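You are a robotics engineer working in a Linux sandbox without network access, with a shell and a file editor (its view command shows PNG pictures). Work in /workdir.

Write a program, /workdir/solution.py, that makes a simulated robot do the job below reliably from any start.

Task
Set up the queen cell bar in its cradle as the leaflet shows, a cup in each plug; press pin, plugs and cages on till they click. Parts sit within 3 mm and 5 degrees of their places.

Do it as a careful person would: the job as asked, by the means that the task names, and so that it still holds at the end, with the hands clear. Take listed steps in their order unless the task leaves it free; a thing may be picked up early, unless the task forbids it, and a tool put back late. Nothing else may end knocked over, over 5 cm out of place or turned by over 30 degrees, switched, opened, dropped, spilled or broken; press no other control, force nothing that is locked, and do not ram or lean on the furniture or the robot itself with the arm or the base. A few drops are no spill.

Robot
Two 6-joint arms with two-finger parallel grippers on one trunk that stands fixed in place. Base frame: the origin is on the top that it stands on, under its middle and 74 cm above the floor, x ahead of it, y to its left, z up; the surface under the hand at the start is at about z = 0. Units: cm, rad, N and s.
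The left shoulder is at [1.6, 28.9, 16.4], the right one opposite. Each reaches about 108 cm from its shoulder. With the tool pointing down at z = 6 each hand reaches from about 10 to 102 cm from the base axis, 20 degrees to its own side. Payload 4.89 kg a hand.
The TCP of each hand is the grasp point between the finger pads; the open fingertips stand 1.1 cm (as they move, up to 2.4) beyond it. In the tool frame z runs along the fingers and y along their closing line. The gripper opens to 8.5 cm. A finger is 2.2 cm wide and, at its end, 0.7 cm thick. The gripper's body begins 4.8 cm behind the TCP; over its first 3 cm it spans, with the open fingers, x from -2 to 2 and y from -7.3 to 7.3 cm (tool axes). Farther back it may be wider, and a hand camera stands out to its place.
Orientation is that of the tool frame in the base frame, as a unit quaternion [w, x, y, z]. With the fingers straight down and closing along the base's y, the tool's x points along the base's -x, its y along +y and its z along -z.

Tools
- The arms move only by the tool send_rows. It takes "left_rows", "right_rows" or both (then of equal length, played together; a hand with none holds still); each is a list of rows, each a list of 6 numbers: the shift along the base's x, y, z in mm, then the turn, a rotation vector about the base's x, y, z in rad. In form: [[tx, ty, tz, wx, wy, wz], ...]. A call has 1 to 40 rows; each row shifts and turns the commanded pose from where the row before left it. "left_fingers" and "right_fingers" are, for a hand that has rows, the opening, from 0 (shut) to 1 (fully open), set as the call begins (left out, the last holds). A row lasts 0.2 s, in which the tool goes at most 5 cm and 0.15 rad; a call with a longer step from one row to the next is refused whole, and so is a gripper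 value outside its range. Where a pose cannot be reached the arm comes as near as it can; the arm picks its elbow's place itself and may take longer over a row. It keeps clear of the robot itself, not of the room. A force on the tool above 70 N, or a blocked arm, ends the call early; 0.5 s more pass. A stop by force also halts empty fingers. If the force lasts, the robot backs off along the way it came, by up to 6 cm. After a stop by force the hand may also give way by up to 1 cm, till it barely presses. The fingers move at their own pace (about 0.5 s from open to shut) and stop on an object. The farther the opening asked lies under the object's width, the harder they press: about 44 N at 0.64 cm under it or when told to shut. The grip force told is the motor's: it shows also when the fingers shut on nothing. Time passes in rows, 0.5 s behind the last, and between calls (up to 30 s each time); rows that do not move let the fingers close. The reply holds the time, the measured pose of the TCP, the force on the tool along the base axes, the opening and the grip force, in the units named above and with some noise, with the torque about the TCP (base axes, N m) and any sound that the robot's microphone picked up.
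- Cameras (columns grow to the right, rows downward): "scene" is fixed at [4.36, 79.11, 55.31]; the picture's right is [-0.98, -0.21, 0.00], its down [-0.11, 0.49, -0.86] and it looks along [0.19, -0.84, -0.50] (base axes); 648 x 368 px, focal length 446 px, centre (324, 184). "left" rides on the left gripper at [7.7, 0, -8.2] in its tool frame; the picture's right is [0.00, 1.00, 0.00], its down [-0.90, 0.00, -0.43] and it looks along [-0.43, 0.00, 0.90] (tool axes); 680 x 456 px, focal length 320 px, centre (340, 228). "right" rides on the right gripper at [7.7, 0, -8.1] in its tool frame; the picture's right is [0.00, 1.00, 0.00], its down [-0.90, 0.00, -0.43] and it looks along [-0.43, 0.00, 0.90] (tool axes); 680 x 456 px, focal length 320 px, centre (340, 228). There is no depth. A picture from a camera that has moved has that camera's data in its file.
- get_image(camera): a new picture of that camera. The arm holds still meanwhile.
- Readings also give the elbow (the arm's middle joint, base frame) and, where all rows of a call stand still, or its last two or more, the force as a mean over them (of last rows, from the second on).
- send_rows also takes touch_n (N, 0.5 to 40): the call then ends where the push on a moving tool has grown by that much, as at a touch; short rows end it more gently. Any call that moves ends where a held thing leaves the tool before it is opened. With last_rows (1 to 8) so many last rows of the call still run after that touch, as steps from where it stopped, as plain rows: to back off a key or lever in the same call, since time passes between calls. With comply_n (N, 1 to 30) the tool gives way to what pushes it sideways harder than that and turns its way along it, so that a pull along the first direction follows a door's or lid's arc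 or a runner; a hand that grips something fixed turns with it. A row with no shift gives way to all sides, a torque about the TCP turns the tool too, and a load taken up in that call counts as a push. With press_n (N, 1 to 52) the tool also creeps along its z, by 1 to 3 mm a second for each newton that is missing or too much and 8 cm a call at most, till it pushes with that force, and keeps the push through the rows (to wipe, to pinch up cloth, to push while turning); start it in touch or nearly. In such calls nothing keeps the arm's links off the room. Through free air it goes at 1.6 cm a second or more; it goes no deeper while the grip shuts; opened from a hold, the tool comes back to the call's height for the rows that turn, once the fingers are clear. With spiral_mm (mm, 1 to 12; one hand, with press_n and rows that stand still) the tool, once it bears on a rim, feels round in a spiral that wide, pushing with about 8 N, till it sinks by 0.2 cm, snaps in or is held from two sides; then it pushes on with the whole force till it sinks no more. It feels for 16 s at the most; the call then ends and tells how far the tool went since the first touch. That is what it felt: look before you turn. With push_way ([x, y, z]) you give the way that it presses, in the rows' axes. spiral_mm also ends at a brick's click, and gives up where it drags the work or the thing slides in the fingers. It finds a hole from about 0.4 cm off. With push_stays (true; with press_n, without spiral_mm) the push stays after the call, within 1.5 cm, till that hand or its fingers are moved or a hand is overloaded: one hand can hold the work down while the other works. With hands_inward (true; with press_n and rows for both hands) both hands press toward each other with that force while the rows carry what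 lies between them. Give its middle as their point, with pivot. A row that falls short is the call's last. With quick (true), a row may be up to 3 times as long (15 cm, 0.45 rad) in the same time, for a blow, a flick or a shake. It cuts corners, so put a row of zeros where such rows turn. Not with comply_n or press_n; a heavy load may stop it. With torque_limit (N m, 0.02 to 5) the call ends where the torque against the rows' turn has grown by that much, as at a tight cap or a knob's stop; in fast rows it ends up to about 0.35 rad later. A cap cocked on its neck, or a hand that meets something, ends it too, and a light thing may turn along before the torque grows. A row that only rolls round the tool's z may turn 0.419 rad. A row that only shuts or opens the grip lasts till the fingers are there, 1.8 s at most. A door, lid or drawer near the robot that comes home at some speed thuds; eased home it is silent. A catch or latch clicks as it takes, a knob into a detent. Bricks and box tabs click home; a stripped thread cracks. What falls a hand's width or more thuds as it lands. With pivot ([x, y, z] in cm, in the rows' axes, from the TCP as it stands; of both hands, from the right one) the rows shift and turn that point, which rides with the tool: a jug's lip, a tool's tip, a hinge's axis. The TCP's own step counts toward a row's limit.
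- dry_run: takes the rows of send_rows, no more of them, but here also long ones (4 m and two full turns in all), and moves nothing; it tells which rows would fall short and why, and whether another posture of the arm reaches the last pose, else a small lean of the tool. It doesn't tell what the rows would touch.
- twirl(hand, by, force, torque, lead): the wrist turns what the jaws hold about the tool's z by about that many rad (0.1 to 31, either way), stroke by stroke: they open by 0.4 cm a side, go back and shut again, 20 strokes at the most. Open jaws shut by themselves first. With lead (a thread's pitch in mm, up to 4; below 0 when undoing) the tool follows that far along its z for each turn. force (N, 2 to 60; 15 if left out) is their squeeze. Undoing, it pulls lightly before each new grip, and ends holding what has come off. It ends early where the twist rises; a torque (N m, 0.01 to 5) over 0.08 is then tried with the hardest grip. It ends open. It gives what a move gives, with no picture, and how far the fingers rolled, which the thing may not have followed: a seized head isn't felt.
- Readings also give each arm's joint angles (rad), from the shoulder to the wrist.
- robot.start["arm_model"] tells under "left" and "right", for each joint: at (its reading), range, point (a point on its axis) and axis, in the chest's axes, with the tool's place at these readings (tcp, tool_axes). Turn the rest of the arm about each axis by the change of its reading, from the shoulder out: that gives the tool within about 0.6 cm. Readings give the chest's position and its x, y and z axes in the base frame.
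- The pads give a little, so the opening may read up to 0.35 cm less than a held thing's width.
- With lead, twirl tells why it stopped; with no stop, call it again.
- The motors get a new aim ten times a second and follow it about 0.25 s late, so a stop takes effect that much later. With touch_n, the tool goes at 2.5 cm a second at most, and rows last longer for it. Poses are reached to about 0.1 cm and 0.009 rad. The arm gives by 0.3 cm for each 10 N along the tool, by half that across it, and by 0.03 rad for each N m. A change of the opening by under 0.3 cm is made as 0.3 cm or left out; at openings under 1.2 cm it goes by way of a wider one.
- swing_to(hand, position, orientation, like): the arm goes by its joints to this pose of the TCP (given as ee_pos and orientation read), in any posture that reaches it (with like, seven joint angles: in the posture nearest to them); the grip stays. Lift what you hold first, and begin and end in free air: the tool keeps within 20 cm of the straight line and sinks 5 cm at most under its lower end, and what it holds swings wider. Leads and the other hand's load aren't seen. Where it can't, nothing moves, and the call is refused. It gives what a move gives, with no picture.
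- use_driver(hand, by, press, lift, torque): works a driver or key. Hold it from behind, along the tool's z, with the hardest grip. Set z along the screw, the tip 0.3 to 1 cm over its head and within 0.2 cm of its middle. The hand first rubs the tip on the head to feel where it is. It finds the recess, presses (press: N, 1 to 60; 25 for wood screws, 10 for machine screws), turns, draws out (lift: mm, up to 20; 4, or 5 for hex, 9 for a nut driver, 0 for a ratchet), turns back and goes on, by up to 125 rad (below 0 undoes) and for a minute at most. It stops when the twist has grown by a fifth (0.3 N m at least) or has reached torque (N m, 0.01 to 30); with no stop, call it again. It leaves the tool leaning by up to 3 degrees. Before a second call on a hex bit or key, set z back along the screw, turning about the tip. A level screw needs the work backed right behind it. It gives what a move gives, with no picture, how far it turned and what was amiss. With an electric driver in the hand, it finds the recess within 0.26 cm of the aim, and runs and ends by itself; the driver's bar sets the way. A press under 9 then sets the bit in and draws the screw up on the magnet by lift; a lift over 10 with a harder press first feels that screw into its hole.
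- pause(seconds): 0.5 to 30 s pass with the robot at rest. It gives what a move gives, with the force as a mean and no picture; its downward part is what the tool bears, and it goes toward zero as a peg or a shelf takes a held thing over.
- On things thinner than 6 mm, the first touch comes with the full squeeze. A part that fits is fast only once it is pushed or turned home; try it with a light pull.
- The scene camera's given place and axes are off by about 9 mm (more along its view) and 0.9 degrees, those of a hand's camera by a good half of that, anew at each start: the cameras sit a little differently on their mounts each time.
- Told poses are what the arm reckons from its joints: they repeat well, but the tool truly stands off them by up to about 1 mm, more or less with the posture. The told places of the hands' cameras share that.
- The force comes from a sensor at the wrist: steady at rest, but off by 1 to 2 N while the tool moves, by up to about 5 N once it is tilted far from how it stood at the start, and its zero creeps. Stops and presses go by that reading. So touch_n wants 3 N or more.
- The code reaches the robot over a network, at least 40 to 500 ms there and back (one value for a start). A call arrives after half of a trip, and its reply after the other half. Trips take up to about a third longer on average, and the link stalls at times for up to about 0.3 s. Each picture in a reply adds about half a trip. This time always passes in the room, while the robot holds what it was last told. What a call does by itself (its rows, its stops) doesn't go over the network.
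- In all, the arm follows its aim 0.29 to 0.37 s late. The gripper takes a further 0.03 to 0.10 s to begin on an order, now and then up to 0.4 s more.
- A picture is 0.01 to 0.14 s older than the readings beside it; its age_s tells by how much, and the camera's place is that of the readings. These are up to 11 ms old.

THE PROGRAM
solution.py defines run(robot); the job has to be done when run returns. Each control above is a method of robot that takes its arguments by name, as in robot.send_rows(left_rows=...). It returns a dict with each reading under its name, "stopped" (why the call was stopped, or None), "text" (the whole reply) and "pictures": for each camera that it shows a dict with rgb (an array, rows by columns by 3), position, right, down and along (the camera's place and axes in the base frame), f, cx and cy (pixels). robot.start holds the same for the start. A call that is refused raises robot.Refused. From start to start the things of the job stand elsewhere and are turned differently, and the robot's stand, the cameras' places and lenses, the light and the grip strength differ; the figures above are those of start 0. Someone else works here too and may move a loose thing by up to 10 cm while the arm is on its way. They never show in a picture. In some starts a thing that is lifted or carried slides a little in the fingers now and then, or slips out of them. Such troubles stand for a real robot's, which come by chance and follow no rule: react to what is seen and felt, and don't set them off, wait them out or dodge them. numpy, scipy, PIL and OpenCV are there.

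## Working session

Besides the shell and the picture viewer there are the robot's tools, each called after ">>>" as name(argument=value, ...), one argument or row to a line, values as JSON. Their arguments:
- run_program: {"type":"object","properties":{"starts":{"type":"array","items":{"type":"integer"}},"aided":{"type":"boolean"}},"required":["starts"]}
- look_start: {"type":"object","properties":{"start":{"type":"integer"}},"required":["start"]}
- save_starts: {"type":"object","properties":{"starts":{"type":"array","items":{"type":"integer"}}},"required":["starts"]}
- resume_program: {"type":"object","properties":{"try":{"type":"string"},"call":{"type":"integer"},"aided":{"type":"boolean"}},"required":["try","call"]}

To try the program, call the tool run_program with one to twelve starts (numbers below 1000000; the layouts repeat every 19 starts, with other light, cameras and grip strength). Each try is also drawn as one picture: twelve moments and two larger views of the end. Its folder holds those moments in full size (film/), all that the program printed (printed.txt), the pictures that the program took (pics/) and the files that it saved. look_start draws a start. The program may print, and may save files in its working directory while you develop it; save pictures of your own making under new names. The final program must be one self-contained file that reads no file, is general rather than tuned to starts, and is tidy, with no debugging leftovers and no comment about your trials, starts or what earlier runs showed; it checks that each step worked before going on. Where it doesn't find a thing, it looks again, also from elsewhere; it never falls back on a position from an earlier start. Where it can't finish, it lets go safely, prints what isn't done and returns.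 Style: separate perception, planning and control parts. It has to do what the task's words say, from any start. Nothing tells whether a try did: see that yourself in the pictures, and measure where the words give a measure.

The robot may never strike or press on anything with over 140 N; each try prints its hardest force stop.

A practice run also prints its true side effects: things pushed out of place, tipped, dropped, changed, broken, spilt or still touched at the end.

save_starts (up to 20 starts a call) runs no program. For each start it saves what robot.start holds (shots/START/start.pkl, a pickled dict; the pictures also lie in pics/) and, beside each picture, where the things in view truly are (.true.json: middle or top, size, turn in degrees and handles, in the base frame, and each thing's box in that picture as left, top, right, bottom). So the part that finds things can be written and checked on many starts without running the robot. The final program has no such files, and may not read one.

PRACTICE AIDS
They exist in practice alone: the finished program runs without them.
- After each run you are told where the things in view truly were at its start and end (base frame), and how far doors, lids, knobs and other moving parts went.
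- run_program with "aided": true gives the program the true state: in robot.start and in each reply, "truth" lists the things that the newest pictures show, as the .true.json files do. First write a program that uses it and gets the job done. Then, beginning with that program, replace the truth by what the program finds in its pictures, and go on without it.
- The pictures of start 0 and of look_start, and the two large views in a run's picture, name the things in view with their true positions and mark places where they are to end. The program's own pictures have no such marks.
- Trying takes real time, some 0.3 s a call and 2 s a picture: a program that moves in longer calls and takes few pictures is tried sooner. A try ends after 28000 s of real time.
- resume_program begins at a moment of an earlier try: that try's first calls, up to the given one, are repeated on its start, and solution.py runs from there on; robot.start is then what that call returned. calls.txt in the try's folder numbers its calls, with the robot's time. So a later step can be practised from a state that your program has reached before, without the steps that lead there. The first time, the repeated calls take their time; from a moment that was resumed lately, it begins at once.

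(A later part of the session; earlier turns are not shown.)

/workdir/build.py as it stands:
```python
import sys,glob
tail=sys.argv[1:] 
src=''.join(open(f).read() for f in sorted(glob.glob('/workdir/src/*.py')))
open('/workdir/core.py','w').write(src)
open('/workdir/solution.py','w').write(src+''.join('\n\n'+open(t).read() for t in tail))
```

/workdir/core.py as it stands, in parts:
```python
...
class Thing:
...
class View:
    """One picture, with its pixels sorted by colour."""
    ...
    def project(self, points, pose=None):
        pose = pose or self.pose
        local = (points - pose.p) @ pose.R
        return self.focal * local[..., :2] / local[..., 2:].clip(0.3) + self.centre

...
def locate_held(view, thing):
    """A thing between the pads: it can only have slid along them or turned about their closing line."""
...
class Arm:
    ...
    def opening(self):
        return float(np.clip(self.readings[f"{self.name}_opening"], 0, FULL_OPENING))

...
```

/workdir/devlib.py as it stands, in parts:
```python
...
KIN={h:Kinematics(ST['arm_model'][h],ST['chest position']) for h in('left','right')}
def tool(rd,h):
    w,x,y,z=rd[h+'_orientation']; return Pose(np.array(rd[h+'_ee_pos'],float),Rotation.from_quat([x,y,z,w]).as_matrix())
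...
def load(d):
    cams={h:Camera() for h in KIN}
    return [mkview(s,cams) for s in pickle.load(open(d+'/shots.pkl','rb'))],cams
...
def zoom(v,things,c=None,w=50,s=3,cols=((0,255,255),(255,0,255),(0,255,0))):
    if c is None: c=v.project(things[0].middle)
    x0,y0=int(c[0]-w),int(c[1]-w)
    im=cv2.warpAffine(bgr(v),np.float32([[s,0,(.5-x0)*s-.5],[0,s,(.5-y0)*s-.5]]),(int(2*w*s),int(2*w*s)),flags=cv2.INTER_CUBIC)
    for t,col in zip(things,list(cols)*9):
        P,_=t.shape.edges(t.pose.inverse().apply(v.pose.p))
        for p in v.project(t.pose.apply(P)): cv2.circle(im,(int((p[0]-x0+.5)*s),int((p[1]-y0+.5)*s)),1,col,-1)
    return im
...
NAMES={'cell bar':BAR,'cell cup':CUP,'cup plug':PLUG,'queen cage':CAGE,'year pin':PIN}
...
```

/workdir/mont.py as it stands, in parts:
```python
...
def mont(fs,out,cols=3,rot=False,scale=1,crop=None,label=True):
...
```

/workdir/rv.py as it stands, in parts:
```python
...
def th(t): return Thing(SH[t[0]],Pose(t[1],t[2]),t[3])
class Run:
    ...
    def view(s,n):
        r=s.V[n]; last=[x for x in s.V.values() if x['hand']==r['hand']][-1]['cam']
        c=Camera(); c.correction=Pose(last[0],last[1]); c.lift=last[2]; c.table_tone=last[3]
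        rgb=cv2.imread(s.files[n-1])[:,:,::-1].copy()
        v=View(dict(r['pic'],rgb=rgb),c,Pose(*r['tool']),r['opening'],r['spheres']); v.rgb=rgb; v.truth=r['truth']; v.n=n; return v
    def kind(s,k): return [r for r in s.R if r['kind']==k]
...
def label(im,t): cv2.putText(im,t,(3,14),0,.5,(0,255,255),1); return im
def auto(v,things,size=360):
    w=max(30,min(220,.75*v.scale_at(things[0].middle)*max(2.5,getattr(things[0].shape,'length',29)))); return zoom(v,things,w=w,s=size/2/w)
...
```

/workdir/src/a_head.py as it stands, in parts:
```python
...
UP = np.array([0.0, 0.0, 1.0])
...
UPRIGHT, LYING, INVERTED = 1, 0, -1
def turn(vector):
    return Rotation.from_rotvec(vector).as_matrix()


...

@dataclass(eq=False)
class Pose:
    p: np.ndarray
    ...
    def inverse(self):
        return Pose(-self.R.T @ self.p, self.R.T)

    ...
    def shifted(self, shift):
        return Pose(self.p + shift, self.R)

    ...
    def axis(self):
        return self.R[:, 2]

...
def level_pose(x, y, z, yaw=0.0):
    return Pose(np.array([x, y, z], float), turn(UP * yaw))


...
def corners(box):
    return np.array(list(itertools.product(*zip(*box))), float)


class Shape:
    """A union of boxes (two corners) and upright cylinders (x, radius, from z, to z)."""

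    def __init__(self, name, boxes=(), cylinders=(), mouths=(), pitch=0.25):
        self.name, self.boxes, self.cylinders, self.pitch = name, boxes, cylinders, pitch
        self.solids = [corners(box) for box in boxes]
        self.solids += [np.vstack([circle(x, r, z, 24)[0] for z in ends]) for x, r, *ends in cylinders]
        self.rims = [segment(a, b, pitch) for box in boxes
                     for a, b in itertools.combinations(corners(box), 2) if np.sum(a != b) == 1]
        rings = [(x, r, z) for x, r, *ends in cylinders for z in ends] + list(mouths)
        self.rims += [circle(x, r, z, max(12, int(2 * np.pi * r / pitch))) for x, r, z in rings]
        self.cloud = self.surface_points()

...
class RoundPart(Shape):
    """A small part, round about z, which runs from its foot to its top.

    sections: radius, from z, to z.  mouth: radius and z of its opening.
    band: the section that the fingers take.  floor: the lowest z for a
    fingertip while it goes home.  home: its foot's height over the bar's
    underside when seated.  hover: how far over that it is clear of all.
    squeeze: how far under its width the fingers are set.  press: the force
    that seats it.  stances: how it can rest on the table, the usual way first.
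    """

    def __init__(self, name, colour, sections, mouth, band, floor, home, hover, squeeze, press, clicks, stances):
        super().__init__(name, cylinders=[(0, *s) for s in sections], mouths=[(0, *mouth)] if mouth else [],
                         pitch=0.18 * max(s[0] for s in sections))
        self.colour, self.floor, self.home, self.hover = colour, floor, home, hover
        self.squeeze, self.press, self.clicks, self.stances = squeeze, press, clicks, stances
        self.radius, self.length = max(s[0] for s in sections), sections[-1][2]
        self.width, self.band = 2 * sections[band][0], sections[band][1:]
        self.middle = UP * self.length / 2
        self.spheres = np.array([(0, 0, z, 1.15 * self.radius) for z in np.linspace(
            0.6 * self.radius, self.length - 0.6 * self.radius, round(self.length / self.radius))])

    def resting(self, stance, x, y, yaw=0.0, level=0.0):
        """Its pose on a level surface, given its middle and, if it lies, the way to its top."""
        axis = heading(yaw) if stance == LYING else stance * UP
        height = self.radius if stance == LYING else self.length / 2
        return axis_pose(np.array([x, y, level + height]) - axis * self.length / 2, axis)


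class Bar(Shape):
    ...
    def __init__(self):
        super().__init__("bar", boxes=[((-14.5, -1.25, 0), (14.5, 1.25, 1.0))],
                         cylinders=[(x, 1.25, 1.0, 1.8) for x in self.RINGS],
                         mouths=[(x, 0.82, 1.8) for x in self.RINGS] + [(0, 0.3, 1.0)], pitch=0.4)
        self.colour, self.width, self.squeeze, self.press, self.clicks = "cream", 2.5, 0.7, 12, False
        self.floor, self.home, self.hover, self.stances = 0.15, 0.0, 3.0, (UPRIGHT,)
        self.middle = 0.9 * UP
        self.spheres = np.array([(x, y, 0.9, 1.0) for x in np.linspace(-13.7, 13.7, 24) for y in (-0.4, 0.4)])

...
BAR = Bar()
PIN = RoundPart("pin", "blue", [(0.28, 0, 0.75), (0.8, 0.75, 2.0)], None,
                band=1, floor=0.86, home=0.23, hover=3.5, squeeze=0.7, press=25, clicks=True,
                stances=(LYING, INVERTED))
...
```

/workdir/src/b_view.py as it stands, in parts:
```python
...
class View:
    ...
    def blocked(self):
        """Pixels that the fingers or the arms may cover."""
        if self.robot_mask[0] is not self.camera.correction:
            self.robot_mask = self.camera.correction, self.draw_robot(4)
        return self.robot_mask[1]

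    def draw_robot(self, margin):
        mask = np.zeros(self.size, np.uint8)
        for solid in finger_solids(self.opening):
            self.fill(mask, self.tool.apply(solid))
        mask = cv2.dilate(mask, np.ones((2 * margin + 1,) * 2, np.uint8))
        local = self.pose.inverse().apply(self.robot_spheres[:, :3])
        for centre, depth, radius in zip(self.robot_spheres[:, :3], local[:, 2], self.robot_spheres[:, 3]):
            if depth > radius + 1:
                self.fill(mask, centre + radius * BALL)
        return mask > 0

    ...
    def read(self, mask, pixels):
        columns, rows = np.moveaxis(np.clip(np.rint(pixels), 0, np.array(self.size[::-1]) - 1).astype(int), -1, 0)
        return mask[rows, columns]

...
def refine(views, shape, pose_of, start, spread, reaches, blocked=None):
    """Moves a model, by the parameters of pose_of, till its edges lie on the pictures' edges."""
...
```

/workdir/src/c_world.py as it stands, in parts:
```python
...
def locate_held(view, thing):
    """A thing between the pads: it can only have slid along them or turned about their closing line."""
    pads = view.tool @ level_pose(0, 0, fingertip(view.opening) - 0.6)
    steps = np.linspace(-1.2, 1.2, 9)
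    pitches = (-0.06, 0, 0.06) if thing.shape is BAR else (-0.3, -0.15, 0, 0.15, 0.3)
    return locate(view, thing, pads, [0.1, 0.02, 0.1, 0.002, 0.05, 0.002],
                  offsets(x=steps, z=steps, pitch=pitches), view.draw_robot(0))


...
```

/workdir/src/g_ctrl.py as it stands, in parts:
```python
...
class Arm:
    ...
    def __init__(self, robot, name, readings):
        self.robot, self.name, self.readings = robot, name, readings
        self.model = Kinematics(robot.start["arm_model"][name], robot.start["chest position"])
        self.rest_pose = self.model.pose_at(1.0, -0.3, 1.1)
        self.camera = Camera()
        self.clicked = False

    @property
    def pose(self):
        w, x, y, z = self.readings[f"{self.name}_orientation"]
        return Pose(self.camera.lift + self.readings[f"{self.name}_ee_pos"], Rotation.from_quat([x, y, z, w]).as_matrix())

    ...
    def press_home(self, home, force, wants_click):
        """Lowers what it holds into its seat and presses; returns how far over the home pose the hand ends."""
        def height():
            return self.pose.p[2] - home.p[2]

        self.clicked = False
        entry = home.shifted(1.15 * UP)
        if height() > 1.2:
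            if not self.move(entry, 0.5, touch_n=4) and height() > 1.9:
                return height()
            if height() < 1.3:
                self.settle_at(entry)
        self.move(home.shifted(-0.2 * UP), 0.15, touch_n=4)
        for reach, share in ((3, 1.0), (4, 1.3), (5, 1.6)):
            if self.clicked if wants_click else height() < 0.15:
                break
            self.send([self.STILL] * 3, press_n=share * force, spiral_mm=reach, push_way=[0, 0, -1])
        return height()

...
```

View /workdir/v/m.jpg

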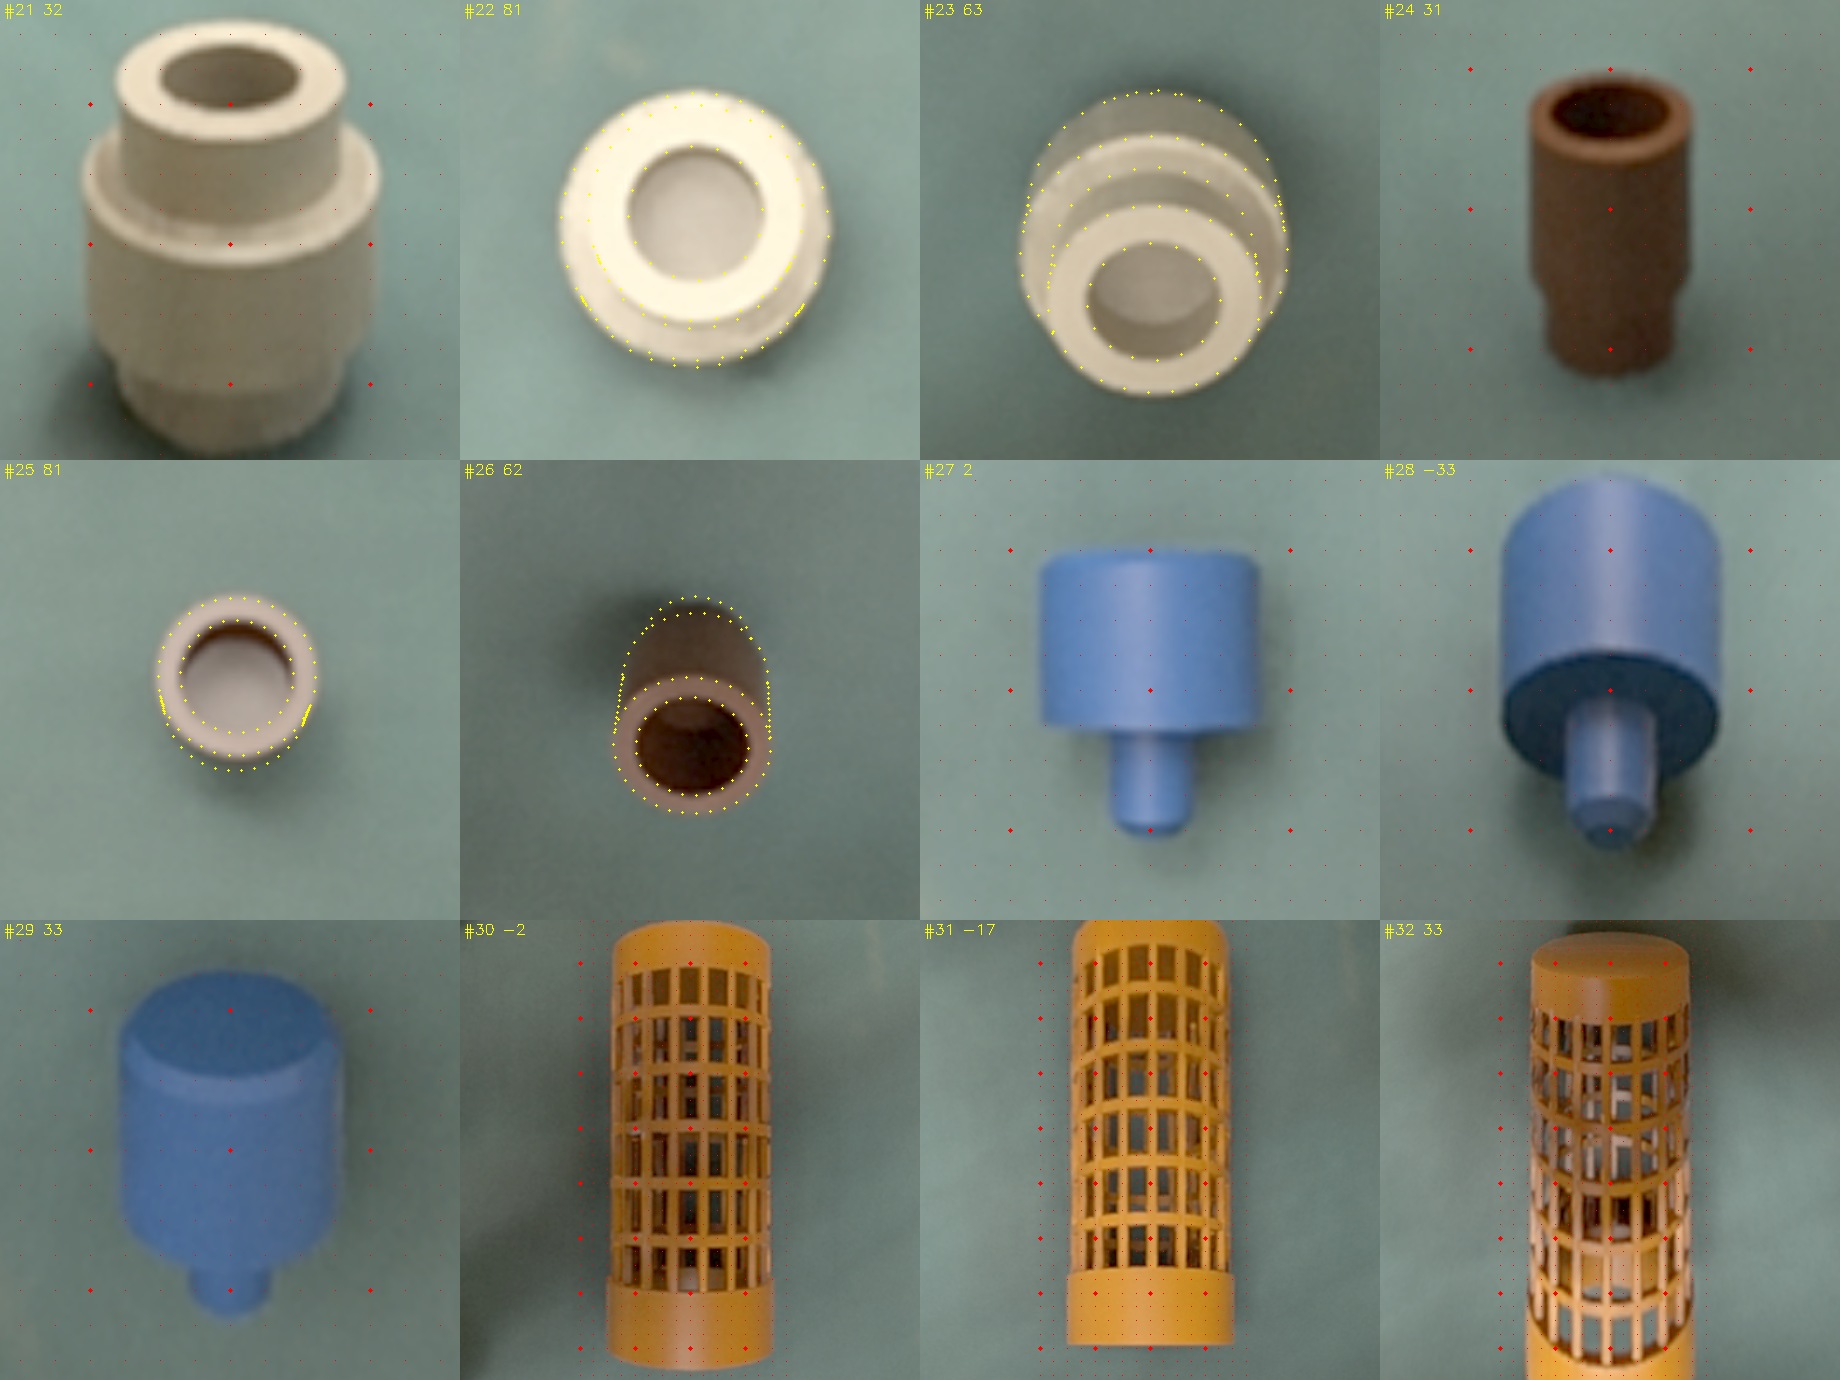

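```bash
cd /workdir && python - <<'E'
def sub(f,a,b,n=1):
    s=open(f).read(); assert a in s,(f,a); open(f,'w').write(s.replace(a,b) if n==0 else s.replace(a,b,n))
f='src/a_head.py'
sub(f,'''    """A union of boxes (two corners) and upright cylinders (x, radius, from z, to z)."""

    def __init__(self, name, boxes=(), cylinders=(), mouths=(), pitch=0.25):''','''    """A union of boxes (two corners) and upright cylinders (x, radius, from z, to z), with round edges (x, radius, z)."""

    def __init__(self, name, boxes=(), cylinders=(), rings=(), pitch=0.25):''')
sub(f,'''        rings = [(x, r, z) for x, r, *ends in cylinders for z in ends] + list(mouths)
''','')
s=open(f).read(); i=s.index('    sections: radius'); j=s.index('        self.middle = UP * self.length / 2')
s=s[:i]+'''    profile: radius and z of its corners.  mouth: the same for its opening.
    band: from which z to which the fingers take it.  floor: the lowest z for
    a fingertip while it goes home.  home: its foot's height over the bar's
    underside when seated.  hover: how far over that it is clear of all.
    squeeze: how far under its width the fingers are set.  press: the force
    that seats it.  stances: how it can rest on the table, the usual way first.
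    """

    def __init__(self, name, colour, profile, mouth, band, floor, home, hover, squeeze, press, clicks, stances):
        self.radius, self.length = max(r for r, _ in profile), profile[-1][1]
        cylinders = [(0, min(a[0], b[0]), a[1], b[1]) for a, b in zip(profile, profile[1:]) if b[1] > a[1]]
        super().__init__(name, cylinders=cylinders, rings=[(0, *ring) for ring in profile + mouth],
                         pitch=0.18 * self.radius)
        self.colour, self.band, self.floor, self.home, self.hover = colour, band, floor, home, hover
        self.squeeze, self.press, self.clicks, self.stances = squeeze, press, clicks, stances
        self.width = 2 * max(r for r, z in profile if z == band[1])
'''+s[j:]
i=s.index('PIN = RoundPart'); j=s.index('@dataclass(eq=False)\nclass Thing')
s=s[:i]+'''PIN = RoundPart("pin", "blue", [(0.2, 0), (0.3, 0.1), (0.3, 0.8), (0.8, 0.8), (0.8, 1.9), (0.7, 2.0)], [],
                band=(0.8, 1.9), floor=0.88, home=0.2, hover=3.5, squeeze=0.7, press=25, clicks=True,
                stances=(LYING, INVERTED))
PLUG = RoundPart("plug", "cream", [(0.8, 0), (0.8, 0.7), (1.05, 0.7), (1.05, 1.55), (0.8, 1.55), (0.8, 2.2)],
                 [(0.5, 2.2)], band=(0.7, 1.55), floor=0.9, home=1.1, hover=3.0, squeeze=0.8, press=25, clicks=True,
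                 stances=(UPRIGHT, LYING, INVERTED))
CUP = RoundPart("cup", "brown", [(0.47, 0), (0.47, 0.6), (0.6, 0.6), (0.6, 1.7)], [(0.43, 1.7)],
                band=(0.6, 1.7), floor=0.8, home=2.7, hover=3.0, squeeze=0.25, press=6, clicks=False,
                stances=(UPRIGHT, LYING, INVERTED))
CAGE = RoundPart("cage", "orange", [(1.48, 0), (1.48, 1.3), (1.43, 1.3), (1.43, 6.5), (1.43, 7.2)], [(1.3, 0)],
                 band=(1.3, 7.2), floor=3.6, home=1.0, hover=5.5, squeeze=0.7, press=25, clicks=True,
                 stances=(LYING, UPRIGHT, INVERTED))


'''+s[j:]
s=s.replace('''mouths=[(x, 0.82, 1.8) for x in self.RINGS] + [(0, 0.3, 1.0)], pitch=0.4)''','''rings=[(x, *ring) for x in self.RINGS for ring in ((1.25, 1.0), (1.25, 1.8), (0.82, 1.8))]
                         + [(0, 0.3, 1.0)], pitch=0.4)''')
open(f,'w').write(s)
sub('src/c_world.py','view.draw_robot(0))','np.zeros(view.size, bool))')
sub('src/b_view.py','self.draw_robot(4)','self.draw_robot()')
sub('src/b_view.py','def draw_robot(self, margin):','def draw_robot(self):')
sub('src/b_view.py','np.ones((2 * margin + 1,) * 2, np.uint8))','np.ones((9, 9), np.uint8))')
E
python build.py; cat > t7.py <<'E'
from rv import *
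R=Run('015'); R2=Run('014')
def mk(prof,mouth): return RoundPart('x','x',prof,mouth,(0,prof[-1][1]),0,0,0,0,0,0,(0,))
M={'pin':(lambda p:mk([(p[0],0),(p[1],p[2]),(p[1],p[3]),(p[4],p[3]),(p[4],p[5]),(p[6],2.0)],[]),[.2,.3,.1,.8,.8,1.9,.7]),
 'plug':(lambda p:mk([(p[0],0),(p[0],p[1]),(p[2],p[1]),(p[2],p[3]),(p[4],p[3]),(p[4],p[6])],[(p[5],p[6])]),[.8,.7,1.05,1.55,.8,.5,2.2]),
 'cup':(lambda p:mk([(p[0],0),(p[0],p[1]),(p[2],p[1]),(p[2],p[4])],[(p[3],p[4])]),[.47,.6,.6,.43,1.7]),
 'cage':(lambda p:mk([(p[0],0),(p[0],p[1]),(p[2],p[1]),(p[2],p[3]),(p[2],p[5])],[(p[4],0)]),[1.48,1.3,1.43,6.5,1.3,7.2])}
from scipy.optimize import minimize
for name,(f,p0) in M.items():
    L=[(R.view(r['n']),th(r['found'])) for r in R.kind('locate_resting') if r['found'][0]==name]
    def cost(p,det=False):
        s=f(p); c=0; S=[]
        for v,t in L:
            x,(m,)=refine([v],s,lambda x:level_pose(*t.middle)@level_pose(x[0],x[1],0,x[2])@level_pose(*t.middle).inverse()@t.pose,[0,0,0],[.3,.3,.1],(3,2),[v.blocked])
            S.append((m.weights*np.exp(-(m.offsets/.8)**2)).mean())
        return -np.mean(S)
    p=np.array(p0); c=cost(p); c0=c
    for step in (.04,.02,.02,.01):
        for i in range(len(p)):
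            for d in (step,-step):
                while True:
                    q=p.copy(); q[i]+=d; cq=cost(q)
                    if cq<c-.002: p,c=q,cq
                    else: break
    print(name,p0,p,c0,c)
E
python t7.py
```

```text
pin [0.2, 0.3, 0.1, 0.8, 0.8, 1.9, 0.7] [0.16 0.3  0.12 0.79 0.78 1.92 0.68] -0.6521170231282122 -0.7263294165752109
plug [0.8, 0.7, 1.05, 1.55, 0.8, 0.5, 2.2] [0.8  0.7  1.05 1.55 0.8  0.51 2.2 ] -0.7164936440085921 -0.7196035927226893
cup [0.47, 0.6, 0.6, 0.43, 1.7] [0.47 0.54 0.6  0.44 1.6 ] -0.6454566632124247 -0.7250345358732658
cage [1.48, 1.3, 1.43, 6.5, 1.3, 7.2] [1.5  1.38 1.43 6.5  1.3  7.23] -0.556426028125064 -0.6406903227916484
```

```bash
cd /workdir && python - <<'E'
s=open('t7.py').read()
s=s.replace("for name,(f,p0) in M.items():","M={'cup':(lambda p:mk([(p[4],0),(p[0],p[5]),(p[0],p[1]),(p[2],p[1]),(p[2],1.7)],[(p[3],1.7)]),[.47,.6,.58,.42,.4,.1])}\nfor name,(f,p0) in M.items():")
s+='''
    ims=[]
    for v,t in L:
        s=f(p); x,_=refine([v],s,lambda x:level_pose(x[0],x[1],0)@t.pose,[0,0],[.3,.3],(3,2),[v.blocked])
        v.rgb=(255*(v.rgb/255.)**.5).astype(np.uint8); ims.append(zoom(v,[Thing(s,level_pose(x[0],x[1],0)@t.pose)],w=35,s=8)); ims.append(zoom(v,[],c=v.project(t.middle),w=35,s=8))
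    mont(ims[::2]+ims[1::2],'v/m.jpg',3)
'''
open('t7b.py','w').write(s)
E
python t7b.py
```

```text
cup [0.47, 0.6, 0.58, 0.42, 0.4, 0.1] [0.47 0.64 0.6  0.43 0.36 0.12] -0.603837680112351 -0.7028465283810114
```

View /workdir/v/m.jpg

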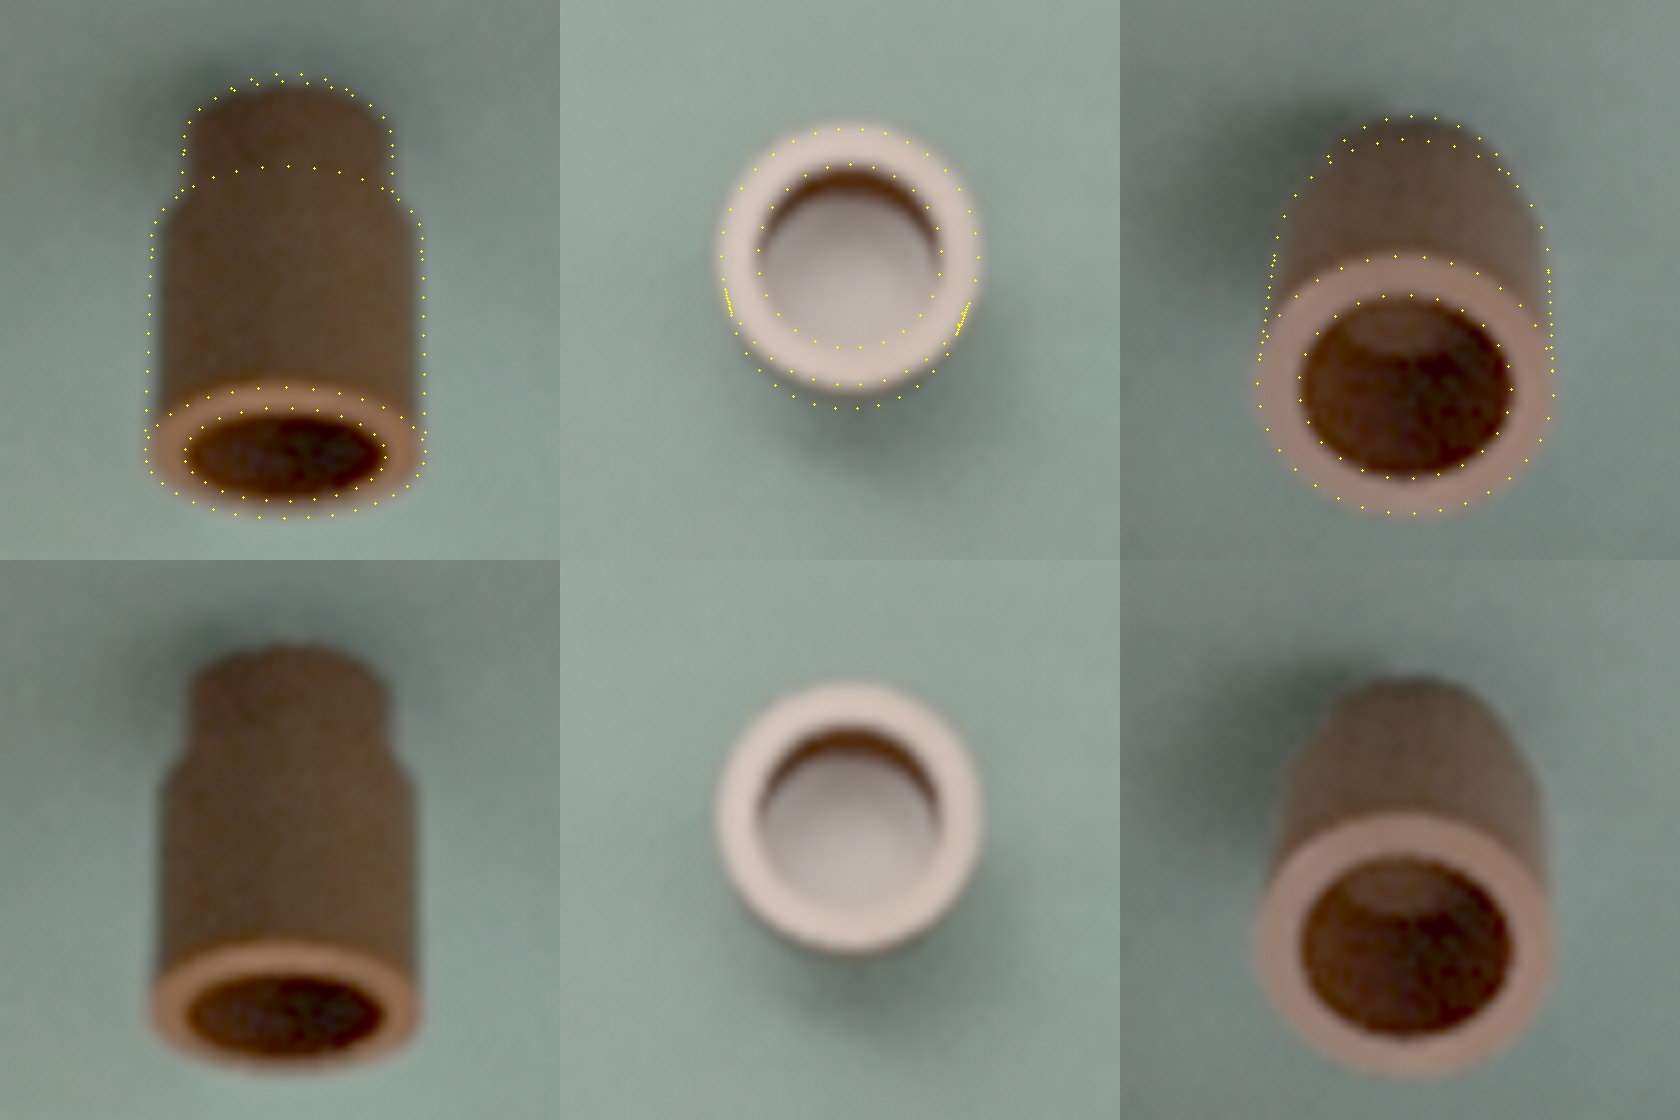

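```bash
cd /workdir && python - <<'E'
def sub(f,a,b,n=1):
    s=open(f).read(); assert a in s,(f,a); open(f,'w').write(s.replace(a,b) if n==0 else s.replace(a,b,n))
f='src/a_head.py'
sub(f,'[(0.2, 0), (0.3, 0.1), (0.3, 0.8), (0.8, 0.8), (0.8, 1.9), (0.7, 2.0)]','[(0.18, 0), (0.29, 0.12), (0.29, 0.8), (0.79, 0.8), (0.79, 1.9), (0.68, 2.0)]')
sub(f,'[(0.47, 0), (0.47, 0.6), (0.6, 0.6), (0.6, 1.7)]','[(0.36, 0), (0.47, 0.12), (0.47, 0.62), (0.59, 0.62), (0.59, 1.7)]')
sub(f,'band=(0.6, 1.7)','band=(0.62, 1.7)')
sub(f,'[(1.48, 0), (1.48, 1.3), (1.43, 1.3), (1.43, 6.5), (1.43, 7.2)]','[(1.5, 0), (1.5, 1.38), (1.43, 1.38), (1.43, 6.5), (1.43, 7.22)]')
sub(f,'band=(1.3, 7.2)','band=(1.38, 7.22)')
f='src/g_ctrl.py'
sub(f,'''            if self.clicked if wants_click else height() < 0.15:''','''            if self.opening < width - 0.25 or (self.clicked if wants_click else height() < 0.15):''')
sub(f,'''        self.clicked = False
        entry''','''        self.clicked, width = False, self.opening
        entry''')
E
python build.py; cat > t8.py <<'E'
from rv import *
R=Run('015'); cams={h:R.view([n for n,r in R.V.items() if r['hand']==h][0]).camera for h in KIN}
R2=Run('014'); cases=[]
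for f,h,s in (('pin2','right',PIN),('plug2','left',PLUG),('plug1','left',PLUG),('cup2','left',CUP),('cup1','left',CUP),('cage2','right',CAGE),('cage3','right',CAGE)):
    d=pickle.load(open(f'runs/011_start0/{f}.pkl','rb')); t=tool(d['last'],h).shifted(cams[h].lift)
    v=View(d['pic'],cams[h],t,d['last'][h+'_opening'],np.zeros((0,4))); v.rgb=d['pic']['rgb']
    x=min([x for x in d['truth'] if NAMES.get(x['name']) is s],key=lambda x:np.linalg.norm(x['centre']-t.p))
    cases.append((f,v,Thing(s,Pose(x['centre']-s.middle,np.eye(3)))))
cases.append(('pin14',R2.view(24),Thing(PIN,Pose(np.array([37.5,-.1,6.2]),np.eye(3)))))
rng=np.random.default_rng(0); ims=[]
for f,v,t in cases:
    s=locate_held(v,t); print(f,s.offset,round(s.support,2)); ims.append(label(auto(v,[s.thing],400),f))
    pads=v.tool@level_pose(0,0,1.8); E=[]
    for i in range(12):
        x=rng.uniform(-1,1,3)*(.8,.8,.25); g=Thing(t.shape,pads@Pose(np.array([x[0],0,x[1]]),turn([0,x[2],0]))@pads.inverse()@s.thing.pose)
        r=locate_held(v,g); E.append((np.linalg.norm(r.thing.pose.p-s.thing.pose.p),np.arccos(min(1,r.thing.pose.axis@s.thing.pose.axis)),r.support))
    print(np.array(E).T.round(2))
mont(ims,'v/m.jpg',4)
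E
python t8.py
```

```text
pin2 [ 0.034  0.02  -0.044 -0.     0.042 -0.   ] 0.69
[[0.19 0.88 0.24 0.28 0.11 0.2  0.05 0.06 0.08 0.23 0.31 0.06]
 [0.02 0.36 0.   0.   0.01 0.01 0.02 0.02 0.   0.01 0.02 0.02]
 [0.7  0.64 0.7  0.69 0.7  0.66 0.7  0.7  0.7  0.7  0.69 0.7 ]]
plug2 [-0.015  0.032 -0.011  0.    -0.022 -0.   ] 0.55
[[0.24 0.18 0.14 0.22 0.13 0.07 0.07 0.07 0.06 0.12 0.15 0.1 ]
 [0.02 0.03 0.   0.02 0.02 0.02 0.03 0.02 0.01 0.03 0.02 0.02]
 [0.54 0.55 0.54 0.54 0.56 0.56 0.55 0.55 0.55 0.55 0.56 0.56]]
plug1 [ 0.058  0.072  0.052  0.    -0.042 -0.   ] 0.51
[[0.11 0.14 0.21 0.05 0.23 0.1  0.2  0.03 0.07 0.13 0.05 0.03]
 [0.   0.01 0.   0.   0.   0.01 0.02 0.01 0.   0.   0.   0.01]
 [0.54 0.54 0.53 0.55 0.53 0.54 0.49 0.54 0.55 0.54 0.55 0.54]]
cup2 [-0.002  0.041  0.047  0.     0.014  0.   ] 0.47
[[0.17 0.03 0.23 0.59 0.25 0.03 0.12 0.47 0.12 0.23 0.18 1.94]
 [0.11 0.01 0.22 0.56 0.13 0.   0.01 0.02 0.01 0.02 0.01 0.54]
 [0.45 0.49 0.41 0.5  0.48 0.48 0.5  0.49 0.5  0.5  0.5  0.54]]
cup1 [ 0.916  0.019 -1.195 -0.    -0.116  0.   ] 0.51
[[0.06 0.13 0.08 0.01 0.18 0.1  0.11 0.08 0.11 0.12 0.11 0.07]
 [0.05 0.04 0.06 0.01 0.02 0.   0.01 0.02 0.07 0.01 0.07 0.01]
 [0.5  0.5  0.5  0.51 0.5  0.5  0.51 0.51 0.5  0.5  0.5  0.51]]
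cage2 [-0.009  0.01   0.221 -0.     0.014 -0.   ] 0.64
[[0.04 0.04 0.09 0.06 0.56 0.97 0.5  0.04 1.42 0.03 0.83 0.75]
 [0.01 0.   0.01 0.   0.09 0.14 0.07 0.01 0.21 0.   0.1  0.1 ]
 [0.64 0.65 0.65 0.65 0.66 0.64 0.6  0.64 0.66 0.64 0.61 0.61]]
cage3 [-0.031  0.001  0.125 -0.002 -0.006 -0.003] 0.7
[[1.44 0.03 0.01 0.03 0.12 0.03 0.02 0.87 0.03 0.85 0.89 0.55]
 [0.19 0.   0.   0.   0.   0.   0.   0.11 0.   0.1  0.11 0.08]
 [0.6  0.72 0.72 0.73 0.7  0.72 0.73 0.63 0.72 0.61 0.62 0.59]]
pin14 [ 0.024 -0.027 -0.054  0.     0.048  0.   ] 0.61
[[0.59 0.34 0.63 0.14 0.15 0.03 0.1  0.05 0.68 0.22 1.05 0.54]
 [0.3  0.   0.3  0.01 0.01 0.01 0.   0.03 0.27 0.01 0.45 0.28]
 [0.68 0.6  0.67 0.63 0.62 0.62 0.59 0.61 0.64 0.61 0.6  0.65]]
```

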